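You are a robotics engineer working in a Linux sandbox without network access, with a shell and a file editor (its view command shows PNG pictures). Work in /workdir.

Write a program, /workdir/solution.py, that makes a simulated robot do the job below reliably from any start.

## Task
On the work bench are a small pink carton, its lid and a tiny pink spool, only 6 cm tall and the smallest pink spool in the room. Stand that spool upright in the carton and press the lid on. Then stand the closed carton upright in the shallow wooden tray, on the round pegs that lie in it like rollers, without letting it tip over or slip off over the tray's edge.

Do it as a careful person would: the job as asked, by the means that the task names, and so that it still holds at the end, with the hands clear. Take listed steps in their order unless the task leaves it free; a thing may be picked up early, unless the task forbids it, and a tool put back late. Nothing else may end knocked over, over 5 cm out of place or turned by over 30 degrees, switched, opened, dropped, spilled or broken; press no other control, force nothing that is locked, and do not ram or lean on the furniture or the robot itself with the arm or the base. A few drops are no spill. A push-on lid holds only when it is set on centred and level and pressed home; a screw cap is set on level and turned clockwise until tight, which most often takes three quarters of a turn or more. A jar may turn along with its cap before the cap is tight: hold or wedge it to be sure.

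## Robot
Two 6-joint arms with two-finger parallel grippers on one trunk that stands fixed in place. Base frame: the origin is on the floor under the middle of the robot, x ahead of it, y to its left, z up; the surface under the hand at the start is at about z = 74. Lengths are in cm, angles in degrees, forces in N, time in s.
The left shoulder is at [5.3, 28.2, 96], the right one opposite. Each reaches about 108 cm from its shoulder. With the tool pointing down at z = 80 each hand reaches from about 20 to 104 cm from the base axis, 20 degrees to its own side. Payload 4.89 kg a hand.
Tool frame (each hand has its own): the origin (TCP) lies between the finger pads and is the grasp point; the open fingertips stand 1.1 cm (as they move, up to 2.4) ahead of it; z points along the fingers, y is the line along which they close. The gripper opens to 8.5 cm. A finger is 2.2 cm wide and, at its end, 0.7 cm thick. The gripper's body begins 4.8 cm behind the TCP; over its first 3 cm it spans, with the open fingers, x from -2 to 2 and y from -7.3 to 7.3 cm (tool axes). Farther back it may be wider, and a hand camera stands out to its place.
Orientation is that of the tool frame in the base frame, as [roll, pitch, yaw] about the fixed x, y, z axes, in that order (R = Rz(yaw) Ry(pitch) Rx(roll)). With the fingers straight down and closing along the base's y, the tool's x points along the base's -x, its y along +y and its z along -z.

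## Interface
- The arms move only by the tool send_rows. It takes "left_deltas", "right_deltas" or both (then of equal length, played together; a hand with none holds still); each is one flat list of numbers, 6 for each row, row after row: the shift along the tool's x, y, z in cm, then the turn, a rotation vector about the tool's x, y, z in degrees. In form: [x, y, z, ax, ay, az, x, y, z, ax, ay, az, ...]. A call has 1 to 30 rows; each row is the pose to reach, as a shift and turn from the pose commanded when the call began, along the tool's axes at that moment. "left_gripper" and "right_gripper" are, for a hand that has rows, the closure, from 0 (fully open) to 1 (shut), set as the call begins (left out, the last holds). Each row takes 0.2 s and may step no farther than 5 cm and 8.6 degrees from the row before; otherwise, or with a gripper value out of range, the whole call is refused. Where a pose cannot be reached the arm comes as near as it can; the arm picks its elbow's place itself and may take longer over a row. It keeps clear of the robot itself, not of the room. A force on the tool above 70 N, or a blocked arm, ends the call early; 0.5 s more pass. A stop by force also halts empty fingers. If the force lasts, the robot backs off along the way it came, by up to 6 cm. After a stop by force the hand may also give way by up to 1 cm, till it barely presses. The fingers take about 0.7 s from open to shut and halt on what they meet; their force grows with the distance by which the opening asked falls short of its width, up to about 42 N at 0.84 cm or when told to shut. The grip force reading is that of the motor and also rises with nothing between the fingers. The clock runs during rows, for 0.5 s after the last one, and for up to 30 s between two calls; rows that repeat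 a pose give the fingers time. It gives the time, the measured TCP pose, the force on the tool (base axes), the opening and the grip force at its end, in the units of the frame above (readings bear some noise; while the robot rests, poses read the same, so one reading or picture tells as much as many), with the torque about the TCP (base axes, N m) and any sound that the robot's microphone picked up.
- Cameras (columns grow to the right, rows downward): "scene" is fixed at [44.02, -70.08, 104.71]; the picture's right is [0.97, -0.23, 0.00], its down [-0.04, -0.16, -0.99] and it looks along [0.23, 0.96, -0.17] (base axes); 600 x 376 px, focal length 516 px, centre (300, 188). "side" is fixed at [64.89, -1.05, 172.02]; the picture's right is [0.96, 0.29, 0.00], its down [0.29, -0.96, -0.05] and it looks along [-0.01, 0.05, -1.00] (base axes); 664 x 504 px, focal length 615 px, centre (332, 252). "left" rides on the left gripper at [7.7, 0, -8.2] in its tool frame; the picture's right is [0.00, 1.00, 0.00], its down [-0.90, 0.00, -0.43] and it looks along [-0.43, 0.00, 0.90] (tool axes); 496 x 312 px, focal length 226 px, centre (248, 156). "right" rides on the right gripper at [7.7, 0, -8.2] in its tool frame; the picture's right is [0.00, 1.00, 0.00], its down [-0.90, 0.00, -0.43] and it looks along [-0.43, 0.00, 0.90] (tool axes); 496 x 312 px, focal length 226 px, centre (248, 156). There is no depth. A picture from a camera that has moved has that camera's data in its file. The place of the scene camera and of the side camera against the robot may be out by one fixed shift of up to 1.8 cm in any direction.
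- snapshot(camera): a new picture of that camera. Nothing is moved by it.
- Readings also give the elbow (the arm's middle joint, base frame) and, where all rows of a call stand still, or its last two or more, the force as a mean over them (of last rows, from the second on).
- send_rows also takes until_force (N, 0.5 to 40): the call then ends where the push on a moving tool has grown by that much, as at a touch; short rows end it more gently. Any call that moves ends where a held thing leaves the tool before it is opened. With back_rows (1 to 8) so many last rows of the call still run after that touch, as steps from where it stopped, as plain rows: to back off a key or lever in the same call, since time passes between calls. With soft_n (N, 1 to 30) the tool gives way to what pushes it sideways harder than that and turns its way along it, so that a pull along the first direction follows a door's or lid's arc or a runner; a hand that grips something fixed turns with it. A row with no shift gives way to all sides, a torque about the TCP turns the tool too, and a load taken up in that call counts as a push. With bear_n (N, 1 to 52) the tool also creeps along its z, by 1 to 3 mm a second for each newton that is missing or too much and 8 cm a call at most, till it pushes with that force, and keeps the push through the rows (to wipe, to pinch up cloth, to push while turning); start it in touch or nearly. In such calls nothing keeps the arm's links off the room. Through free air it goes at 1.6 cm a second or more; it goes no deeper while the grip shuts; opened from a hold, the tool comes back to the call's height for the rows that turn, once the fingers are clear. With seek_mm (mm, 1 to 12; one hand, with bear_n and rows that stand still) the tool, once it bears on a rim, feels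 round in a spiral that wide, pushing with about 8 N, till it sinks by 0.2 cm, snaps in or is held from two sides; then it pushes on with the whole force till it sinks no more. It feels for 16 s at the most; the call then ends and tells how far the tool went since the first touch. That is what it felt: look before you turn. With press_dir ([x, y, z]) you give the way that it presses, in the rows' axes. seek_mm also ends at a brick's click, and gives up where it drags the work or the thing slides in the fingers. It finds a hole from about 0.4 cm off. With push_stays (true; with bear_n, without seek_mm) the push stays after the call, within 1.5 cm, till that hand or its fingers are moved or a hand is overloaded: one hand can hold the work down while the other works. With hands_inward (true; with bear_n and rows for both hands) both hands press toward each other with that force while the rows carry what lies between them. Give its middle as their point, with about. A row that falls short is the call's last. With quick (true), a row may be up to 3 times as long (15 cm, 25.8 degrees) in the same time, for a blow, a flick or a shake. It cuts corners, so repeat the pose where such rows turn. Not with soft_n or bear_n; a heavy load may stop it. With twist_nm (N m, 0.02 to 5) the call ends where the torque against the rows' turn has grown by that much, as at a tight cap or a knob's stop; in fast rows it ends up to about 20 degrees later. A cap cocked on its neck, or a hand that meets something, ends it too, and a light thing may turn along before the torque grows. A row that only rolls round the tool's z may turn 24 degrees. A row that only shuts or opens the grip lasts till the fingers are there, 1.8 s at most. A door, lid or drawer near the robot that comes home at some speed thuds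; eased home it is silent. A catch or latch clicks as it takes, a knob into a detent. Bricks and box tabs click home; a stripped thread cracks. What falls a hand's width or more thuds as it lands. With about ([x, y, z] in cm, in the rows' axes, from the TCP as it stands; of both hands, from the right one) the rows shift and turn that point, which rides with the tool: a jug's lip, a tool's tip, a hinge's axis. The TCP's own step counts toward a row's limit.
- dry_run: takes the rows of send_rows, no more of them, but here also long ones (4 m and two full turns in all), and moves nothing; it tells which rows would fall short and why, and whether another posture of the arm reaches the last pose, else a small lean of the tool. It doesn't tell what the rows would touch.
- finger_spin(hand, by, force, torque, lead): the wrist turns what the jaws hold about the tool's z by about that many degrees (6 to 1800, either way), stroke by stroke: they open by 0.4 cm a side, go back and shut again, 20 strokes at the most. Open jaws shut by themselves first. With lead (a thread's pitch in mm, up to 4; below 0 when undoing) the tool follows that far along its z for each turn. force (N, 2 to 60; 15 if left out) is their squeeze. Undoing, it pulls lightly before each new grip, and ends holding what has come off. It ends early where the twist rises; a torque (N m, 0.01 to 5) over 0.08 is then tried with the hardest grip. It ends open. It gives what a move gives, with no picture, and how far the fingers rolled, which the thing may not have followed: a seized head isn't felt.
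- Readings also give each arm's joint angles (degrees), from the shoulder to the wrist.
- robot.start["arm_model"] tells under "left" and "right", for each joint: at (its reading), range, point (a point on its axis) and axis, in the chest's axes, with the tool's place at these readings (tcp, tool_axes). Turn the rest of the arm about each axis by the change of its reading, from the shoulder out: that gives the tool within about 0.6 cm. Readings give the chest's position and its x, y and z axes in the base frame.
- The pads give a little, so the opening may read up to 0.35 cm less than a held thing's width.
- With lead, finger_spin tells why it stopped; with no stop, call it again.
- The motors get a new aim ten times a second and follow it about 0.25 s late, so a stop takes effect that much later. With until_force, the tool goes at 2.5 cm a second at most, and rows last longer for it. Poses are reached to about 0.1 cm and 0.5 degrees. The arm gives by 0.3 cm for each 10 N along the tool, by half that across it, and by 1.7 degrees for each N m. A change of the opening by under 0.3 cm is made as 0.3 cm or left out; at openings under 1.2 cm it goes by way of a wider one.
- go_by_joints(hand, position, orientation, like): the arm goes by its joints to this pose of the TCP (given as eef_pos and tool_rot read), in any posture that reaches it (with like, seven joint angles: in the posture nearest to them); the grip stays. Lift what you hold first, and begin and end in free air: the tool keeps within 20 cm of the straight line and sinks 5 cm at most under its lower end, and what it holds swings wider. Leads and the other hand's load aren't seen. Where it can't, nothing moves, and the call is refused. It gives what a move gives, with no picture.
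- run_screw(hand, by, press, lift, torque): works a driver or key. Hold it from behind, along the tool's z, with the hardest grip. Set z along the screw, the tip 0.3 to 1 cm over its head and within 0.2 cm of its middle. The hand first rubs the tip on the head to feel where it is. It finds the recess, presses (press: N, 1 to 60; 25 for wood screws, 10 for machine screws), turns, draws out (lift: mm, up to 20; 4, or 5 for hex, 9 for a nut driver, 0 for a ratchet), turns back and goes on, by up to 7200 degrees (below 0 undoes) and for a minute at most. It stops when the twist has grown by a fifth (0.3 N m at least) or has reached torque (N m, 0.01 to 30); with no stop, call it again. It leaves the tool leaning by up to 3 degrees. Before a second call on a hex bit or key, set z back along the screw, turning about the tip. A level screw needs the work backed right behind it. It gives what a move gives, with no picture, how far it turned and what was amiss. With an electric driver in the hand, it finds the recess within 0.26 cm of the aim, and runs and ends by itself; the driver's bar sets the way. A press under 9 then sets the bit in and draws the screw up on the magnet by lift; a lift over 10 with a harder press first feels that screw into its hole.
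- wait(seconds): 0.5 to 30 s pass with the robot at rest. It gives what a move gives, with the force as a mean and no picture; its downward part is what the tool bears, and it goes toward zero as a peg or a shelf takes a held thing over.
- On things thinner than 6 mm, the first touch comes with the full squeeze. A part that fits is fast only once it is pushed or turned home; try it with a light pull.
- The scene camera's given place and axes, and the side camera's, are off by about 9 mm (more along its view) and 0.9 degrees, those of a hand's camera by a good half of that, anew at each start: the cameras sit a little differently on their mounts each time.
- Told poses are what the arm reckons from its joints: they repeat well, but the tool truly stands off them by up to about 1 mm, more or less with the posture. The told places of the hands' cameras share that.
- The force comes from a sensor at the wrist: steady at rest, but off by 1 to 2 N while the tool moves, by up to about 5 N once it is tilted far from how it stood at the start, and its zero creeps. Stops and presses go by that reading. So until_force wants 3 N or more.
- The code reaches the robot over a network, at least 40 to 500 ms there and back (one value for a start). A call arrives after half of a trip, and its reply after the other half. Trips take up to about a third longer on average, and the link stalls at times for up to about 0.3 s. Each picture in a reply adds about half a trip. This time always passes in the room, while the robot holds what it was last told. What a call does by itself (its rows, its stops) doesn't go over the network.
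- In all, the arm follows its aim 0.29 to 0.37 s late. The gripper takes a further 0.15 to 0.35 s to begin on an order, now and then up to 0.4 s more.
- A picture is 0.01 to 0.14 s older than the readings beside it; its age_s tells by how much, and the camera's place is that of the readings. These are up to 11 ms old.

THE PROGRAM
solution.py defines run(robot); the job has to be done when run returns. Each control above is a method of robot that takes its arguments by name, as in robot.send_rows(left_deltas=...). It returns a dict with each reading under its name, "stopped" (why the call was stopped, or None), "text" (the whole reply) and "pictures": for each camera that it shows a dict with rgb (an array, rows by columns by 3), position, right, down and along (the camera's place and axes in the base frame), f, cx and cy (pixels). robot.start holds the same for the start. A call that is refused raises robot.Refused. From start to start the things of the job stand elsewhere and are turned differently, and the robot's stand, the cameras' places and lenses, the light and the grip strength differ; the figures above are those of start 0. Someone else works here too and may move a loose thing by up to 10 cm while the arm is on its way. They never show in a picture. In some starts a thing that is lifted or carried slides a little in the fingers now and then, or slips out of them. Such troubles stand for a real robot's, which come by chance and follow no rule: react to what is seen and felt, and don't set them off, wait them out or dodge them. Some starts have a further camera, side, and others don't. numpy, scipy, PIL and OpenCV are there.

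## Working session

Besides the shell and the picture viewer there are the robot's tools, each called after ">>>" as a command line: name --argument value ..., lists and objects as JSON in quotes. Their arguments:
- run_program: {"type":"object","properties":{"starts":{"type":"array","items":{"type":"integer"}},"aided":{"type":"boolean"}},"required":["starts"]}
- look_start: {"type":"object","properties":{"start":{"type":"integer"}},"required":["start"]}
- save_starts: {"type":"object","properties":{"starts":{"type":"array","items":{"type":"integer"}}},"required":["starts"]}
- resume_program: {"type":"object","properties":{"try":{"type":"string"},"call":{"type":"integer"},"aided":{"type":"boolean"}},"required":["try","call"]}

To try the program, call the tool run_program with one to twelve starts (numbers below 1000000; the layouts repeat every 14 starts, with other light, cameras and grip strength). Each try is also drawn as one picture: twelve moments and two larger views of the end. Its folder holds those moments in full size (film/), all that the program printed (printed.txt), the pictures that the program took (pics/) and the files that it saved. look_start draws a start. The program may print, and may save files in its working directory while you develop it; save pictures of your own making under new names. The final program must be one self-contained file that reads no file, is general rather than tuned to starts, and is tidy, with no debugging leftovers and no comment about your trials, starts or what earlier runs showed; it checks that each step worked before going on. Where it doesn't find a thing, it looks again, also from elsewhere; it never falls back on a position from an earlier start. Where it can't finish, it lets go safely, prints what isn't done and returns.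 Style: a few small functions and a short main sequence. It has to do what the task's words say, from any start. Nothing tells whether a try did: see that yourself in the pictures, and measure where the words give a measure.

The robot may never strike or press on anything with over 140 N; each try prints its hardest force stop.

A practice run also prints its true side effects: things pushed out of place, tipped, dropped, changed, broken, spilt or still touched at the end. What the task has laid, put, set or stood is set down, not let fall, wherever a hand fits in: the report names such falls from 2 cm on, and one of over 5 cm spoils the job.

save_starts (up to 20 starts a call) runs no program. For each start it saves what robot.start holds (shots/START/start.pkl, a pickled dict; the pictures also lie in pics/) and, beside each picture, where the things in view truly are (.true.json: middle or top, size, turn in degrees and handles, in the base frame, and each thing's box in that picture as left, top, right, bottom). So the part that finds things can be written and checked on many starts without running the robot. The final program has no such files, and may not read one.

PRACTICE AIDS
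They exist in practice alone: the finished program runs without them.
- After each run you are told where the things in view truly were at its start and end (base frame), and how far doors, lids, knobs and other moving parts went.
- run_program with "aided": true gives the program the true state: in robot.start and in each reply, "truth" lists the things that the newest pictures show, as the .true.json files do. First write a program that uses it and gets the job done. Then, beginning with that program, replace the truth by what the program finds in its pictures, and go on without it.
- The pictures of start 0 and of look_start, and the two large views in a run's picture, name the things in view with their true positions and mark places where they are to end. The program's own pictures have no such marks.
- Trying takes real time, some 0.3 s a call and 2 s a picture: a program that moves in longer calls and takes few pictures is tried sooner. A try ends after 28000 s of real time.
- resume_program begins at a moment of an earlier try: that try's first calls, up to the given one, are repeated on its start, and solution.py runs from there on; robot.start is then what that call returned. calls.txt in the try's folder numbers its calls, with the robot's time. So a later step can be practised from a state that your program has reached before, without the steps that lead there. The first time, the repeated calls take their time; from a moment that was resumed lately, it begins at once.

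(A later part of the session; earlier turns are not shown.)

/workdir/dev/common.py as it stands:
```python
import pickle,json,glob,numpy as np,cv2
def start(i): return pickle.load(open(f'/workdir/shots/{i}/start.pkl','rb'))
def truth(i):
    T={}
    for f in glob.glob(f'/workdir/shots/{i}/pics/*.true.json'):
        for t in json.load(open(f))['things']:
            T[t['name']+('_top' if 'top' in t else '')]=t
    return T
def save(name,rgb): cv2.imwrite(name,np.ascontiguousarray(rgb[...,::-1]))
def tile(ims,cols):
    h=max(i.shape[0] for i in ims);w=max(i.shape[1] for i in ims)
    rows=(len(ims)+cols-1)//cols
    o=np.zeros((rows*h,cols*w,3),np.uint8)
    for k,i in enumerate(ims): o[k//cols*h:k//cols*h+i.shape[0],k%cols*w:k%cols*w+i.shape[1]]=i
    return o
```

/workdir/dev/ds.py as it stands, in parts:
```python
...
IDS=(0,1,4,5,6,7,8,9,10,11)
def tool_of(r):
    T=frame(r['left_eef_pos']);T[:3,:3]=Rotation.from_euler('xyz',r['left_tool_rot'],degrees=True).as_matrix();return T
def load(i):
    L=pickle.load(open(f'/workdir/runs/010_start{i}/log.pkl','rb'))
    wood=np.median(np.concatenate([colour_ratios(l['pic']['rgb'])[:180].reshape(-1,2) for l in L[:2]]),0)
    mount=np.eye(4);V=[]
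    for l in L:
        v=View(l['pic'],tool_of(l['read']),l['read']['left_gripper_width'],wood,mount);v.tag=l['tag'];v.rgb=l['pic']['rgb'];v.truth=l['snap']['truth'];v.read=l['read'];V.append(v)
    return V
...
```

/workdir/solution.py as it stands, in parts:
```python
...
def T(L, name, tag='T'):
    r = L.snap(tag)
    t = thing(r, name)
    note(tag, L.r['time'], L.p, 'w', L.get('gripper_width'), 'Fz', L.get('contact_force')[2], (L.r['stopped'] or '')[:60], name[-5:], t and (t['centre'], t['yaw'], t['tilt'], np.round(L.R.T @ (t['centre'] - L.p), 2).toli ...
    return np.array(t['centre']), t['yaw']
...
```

View /workdir/dev/m1.png

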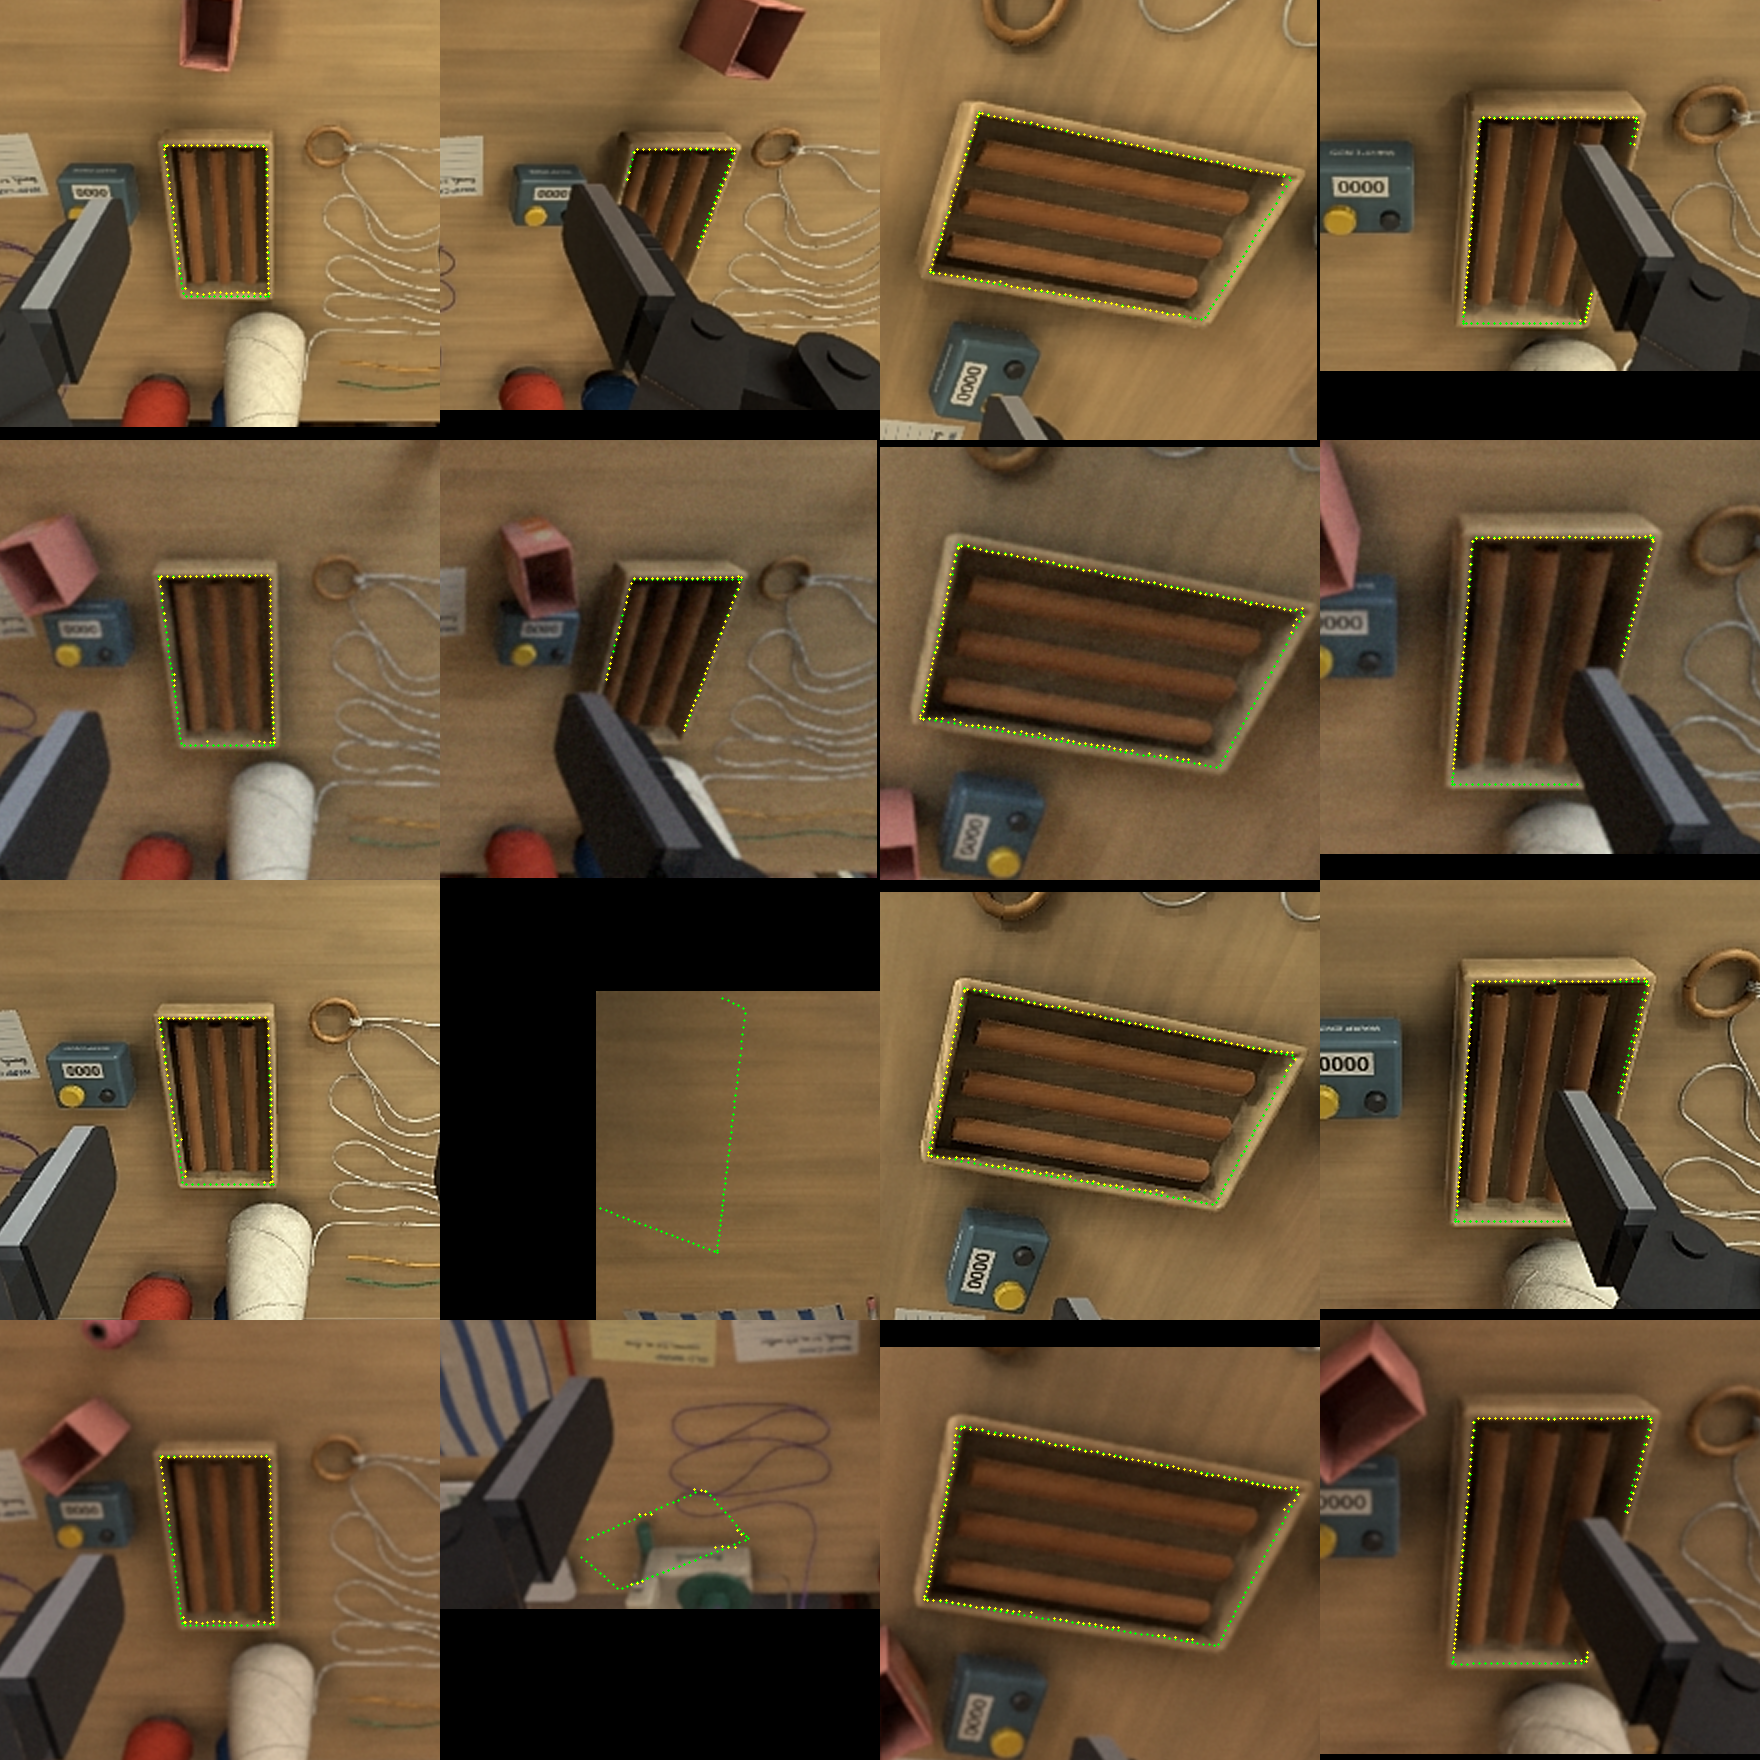

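View /workdir/dev/m2.png

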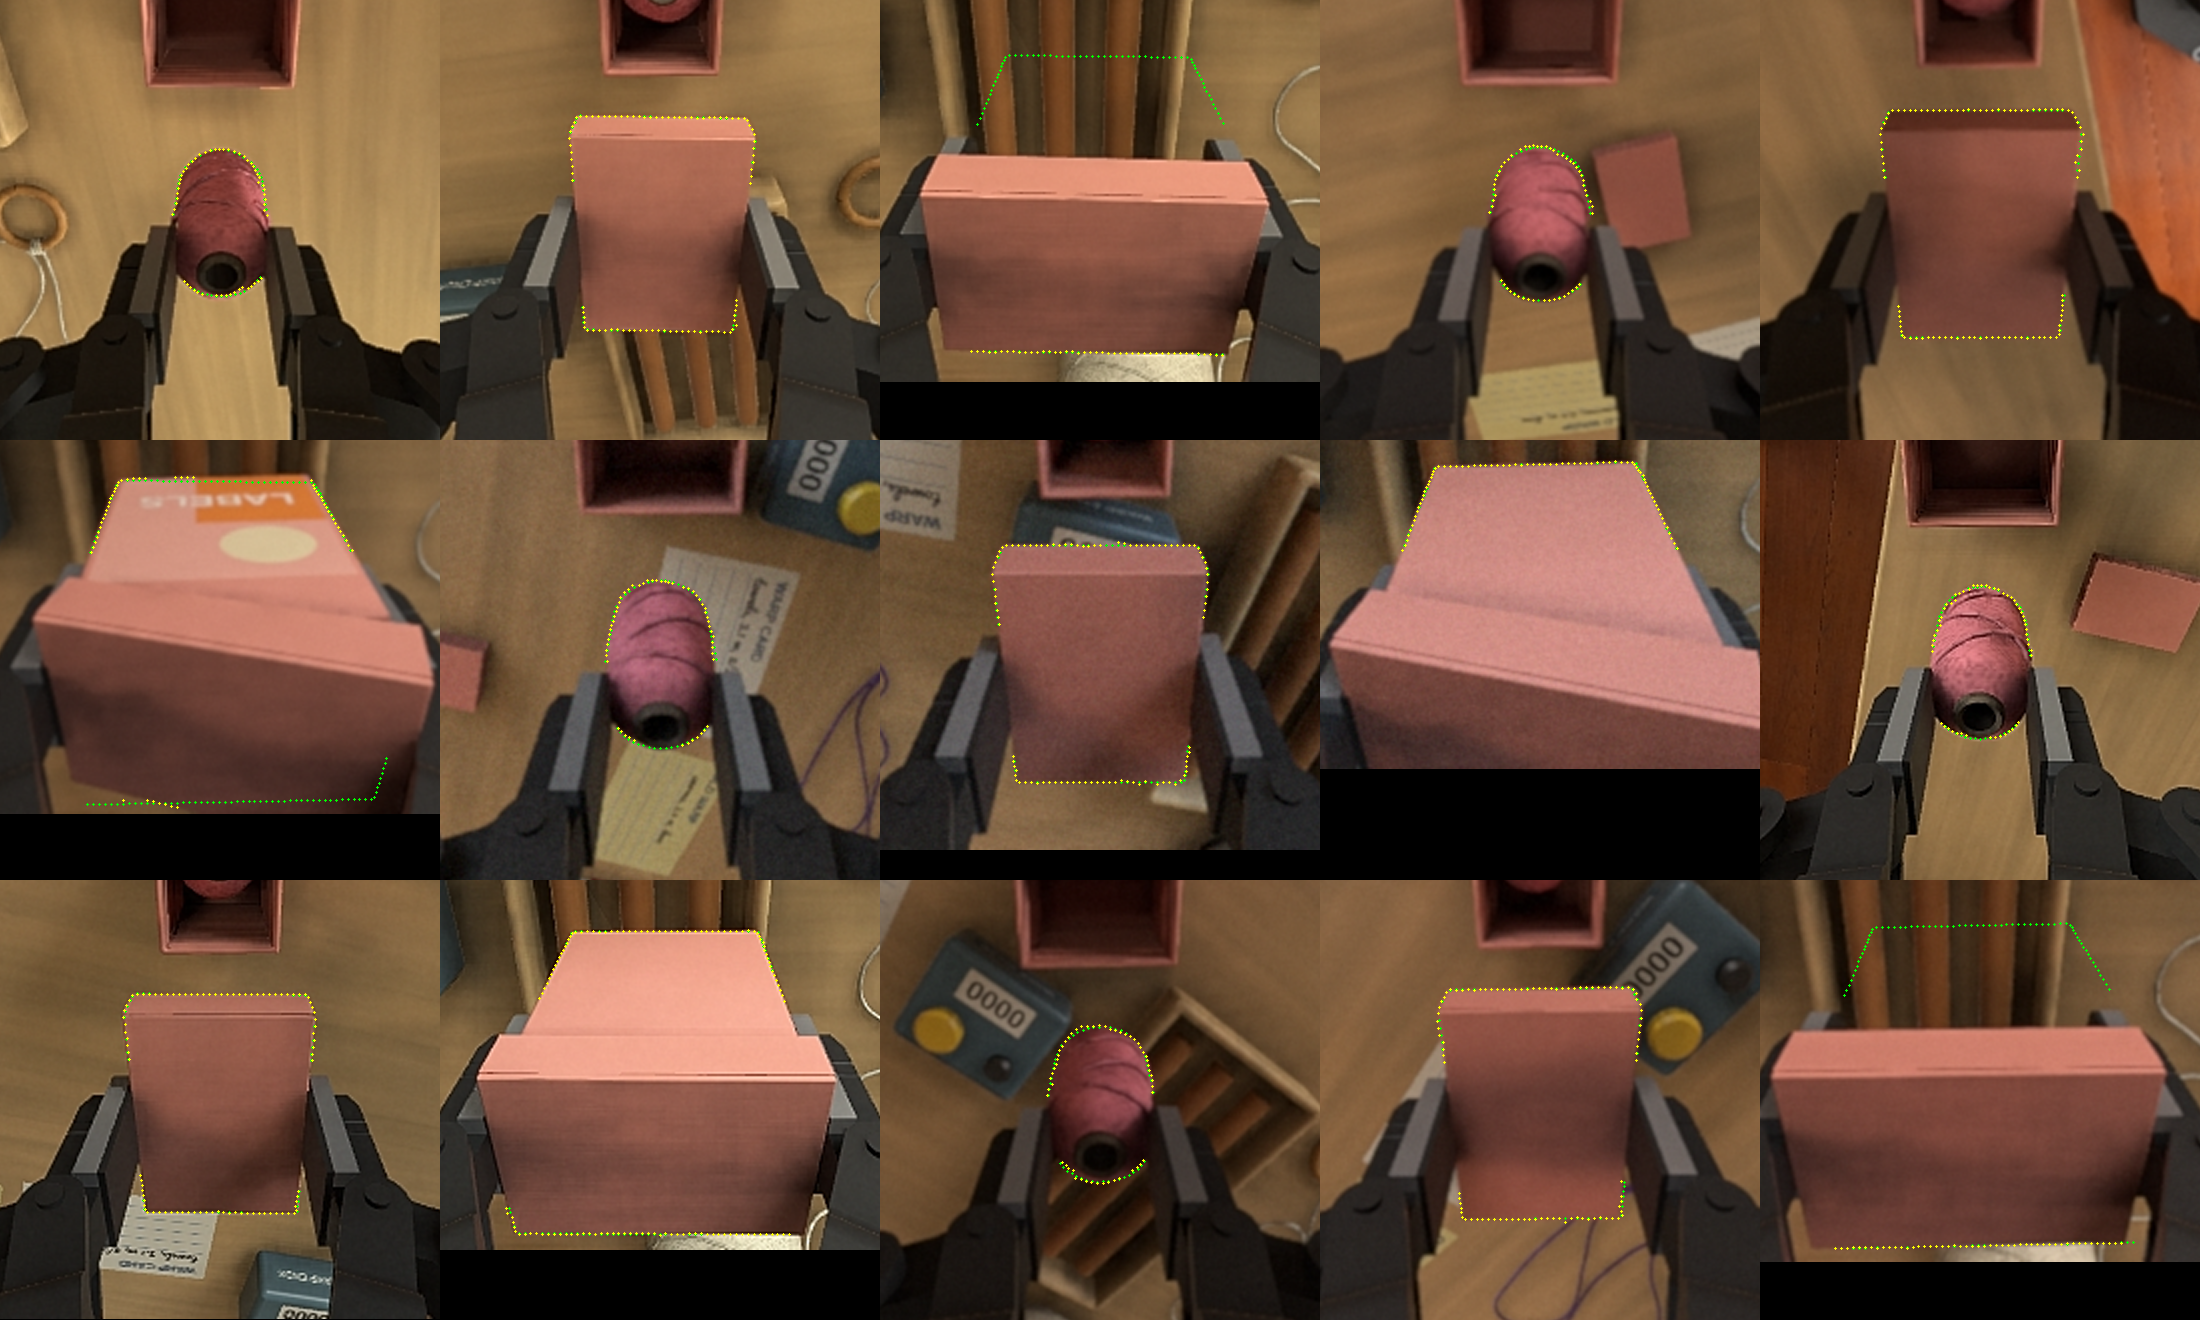

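```bash
cd /workdir/dev; python - <<'E'
from ds import *
s=start(0);print(s.keys());print(s['arm_model']['left'] if 0 else [ (k,v) for k,v in s['arm_model']['left'].items()])
for i in IDS:
    L=pickle.load(open(f'/workdir/runs/010_start{i}/log.pkl','rb'))
    for k in (20,21):
        r=L[k]['read'];T=tool_of(r);print(i,L[k]['tag'],r['left_eef_pos'][2],(T[:3,:3].T@r['left_contact_force']).round(1),(T[:3,:3].T@r['left_ft_torque']).round(3),end=' | ')
    import glob;print([l for l in open(glob.glob(f'/workdir/runs/010_start{i}/*.txt')[0])][:0], [l.strip() for f in glob.glob(f'/workdir/runs/010_start{i}/*.txt') for l in open(f) if 'OFFSET' in l])
print(L[21]['read']['text'])
E
ls /workdir/runs/010_start0 /workdir/runs/010_start0/pics | head -30
```

```text
dict_keys(['stopped', 'text', 'time', 'left_eef_pos', 'left_tool_rot', 'left_contact_force', 'left_ft_torque', 'left_gripper_width', 'left_gripper_force', 'left_joint angles', 'left_elbow', 'right_eef_pos', 'right_tool_rot', 'right_contact_force', 'right_ft_torque', 'right_gripper_width', 'right_gripper_force', 'right_joint angles', 'right_elbow', 'chest position', 'chest axes', 'pictures', 'arm_model'])
[('at', [2.93, 1.87, 0.0, 104.32, 106.21, 89.98, 2.94]), ('range', [[-170.0, 170.0], [-95.0, 112.0], [0.0, 0.0], [2.0, 164.0], [-66.0, 273.0], [-170.0, 170.0], [-175.0, 175.0]]), ('point', [[6.0, 42.0, 0.0], [5.3, 28.22, 0.0], [5.3, 28.22, 0.0], [7.35, 41.23, 42.48], [44.95, 39.31, 31.54], [44.3, 26.62, 31.54], [54.29, 26.11, 21.55]]), ('axis', [[0.0, 0.0, -1.0], [0.0511, 0.9987, 0.0], [0.0, 0.0, 0.0], [0.0511, 0.9987, 0.0], [-0.0511, -0.9987, 0.0], [0.9987, -0.0511, 0.0003], [-0.0003, 0.0004, 1.0]]), ('slides', [False, False, False, False, False, False, False]), ('tcp', [54.29, 26.1, 7.34]), ('tool_axes', [[-1.0, -0.0003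, -0.0003], [-0.0003, 1.0, -0.0004], [0.0003, -0.0004, -1.0]])]
0 lid over 83.82 [-0.5 -0.2 -0.2] [-0.031  0.065 -0.01 ] | 0 lid touch 83.19 [-0.4 -0.4 -2.3] [ 0.003  0.091 -0.02 ] | [] ['OFFSET [0.   0.15 0.  ]']
1 lid over 83.75 [-0.3  0.7  0.1] [0.091 0.069 0.001] | 1 lid touch 83.01 [-0.3  0.2 -0.6] [0.035 0.053 0.   ] | [] ['OFFSET [0.3 0.  0. ]']
4 lid over 83.74 [-0.3  0.  -0.2] [ 0.001  0.04  -0.   ] | 4 lid touch 82.03 [ 0.2 -0.4 -1.4] [-0.122 -0.046 -0.01 ] | [] ['OFFSET [0.2 0.  0. ]']
5 lid over 83.8 [-0.3 -0.1 -0.1] [-0.011  0.039 -0.01 ] | 5 lid touch 83.15 [-0.3 -0.2 -1.7] [-0.016 -0.015  0.01 ] | [] ['OFFSET [0.15 0.   0.  ]']
6 lid over 83.74 [ 0.6 -0.1  0.2] [-0.004 -0.06   0.   ] | 6 lid touch 83.12 [ 0.3  0.2 -1.6] [ 0.048 -0.024  0.01 ] | [] ['OFFSET [0.  0.3 0. ]']
7 lid over 83.78 [-0.8 -0.4 -0.3] [-0.05   0.102 -0.   ] | 7 lid touch 83.17 [-0.1 -0.2 -2.3] [-0.026 -0.032  0.01 ] | [] ['OFFSET [0.15 0.   0.  ]']
8 lid over 83.84 [-1.1 -0.3  0.1] [-0.048  0.158  0.   ] | 8 lid touch 82.15 [-0.1  0.2 -1.2] [0.098 0.012 0.01 ] | [] ['OFFSET [0.1 0.  0. ]']
9 lid over 83.88 [-0.   0.2  0.3] [0.007 0.053 0.   ] | 9 lid touch 82.16 [ 0.1 -0.4 -1.4] [-0.041  0.041 -0.   ] | [] ['OFFSET [0.  0.1 0. ]']
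10 lid over 83.76 [-0.7  0.4 -0. ] [ 0.058  0.121 -0.009] | 10 lid touch 83.19 [ 0.2  0.1 -2.2] [ 0.007 -0.058 -0.02 ] | [] ['OFFSET [0.3 0.  0. ]']
11 lid over 83.84 [-1.1  0.  -0.5] [0.001 0.142 0.   ] | 11 lid touch 83.14 [-0.5 -0.  -2.6] [ 0.044  0.01  -0.01 ] | [] ['OFFSET [0.2 0.  0. ]']
time: 84.8
left_eef_pos: [52.31, 3.89, 83.14]
left_tool_rot: [179.9, 0.3, 129.2]
left_contact_force: [0.3, -0.4, 2.6]
left_ft_torque: [-0.02, 0.04, 0.01]
left_gripper_width: 4.48
left_gripper_force: 36.2
left_joint angles: [26.5, 27.2, 0.0, 105.4, 132.9, 89.9, -24.3]
left_elbow: [23.09, 32.7, 133.8]
right_eef_pos: [44.99, -49.98, 109.98]
right_tool_rot: [-180.0, 0.0, 180.0]
right_contact_force: [0.1, 0.0, 0.2]
right_ft_torque: [0.01, 0.02, -0.01]
right_gripper_width: 8.51
right_gripper_force: 0.0
right_joint angles: [-31.2, -15.9, 0.0, 109.8, 93.9, 90.0, -31.2]
right_elbow: [-3.62, -35.39, 136.89]
left joints allow a turn about the tool's z of: [150.0, -200.0]
chest position: [0.0, 0.0, 95.98]
chest axes: [[1.0, 0.0, 0.0001], [0.0, 1.0, 0.0], [-0.0001, 0.0, 1.0]]
stopped in row 7 (left hand): the force on the tool changed by as much as was asked; the commanded pose now lies on the row's line, as far along as the tool got
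/workdir/runs/010_start0:
calls.txt
film
film.png
log.pkl
notes.txt
pics
printed.txt
solution.py

/workdir/runs/010_start0/pics:
000_left.json
000_left.png
000_right.json
000_right.png
000_scene.json
000_scene.png
000_side.json
000_side.png
003_left.json
003_left.png
006_left.json
006_left.png
008_left.json
008_left.png
011_left.json
011_left.png
013_left.json
013_left.png
016_left.json
```

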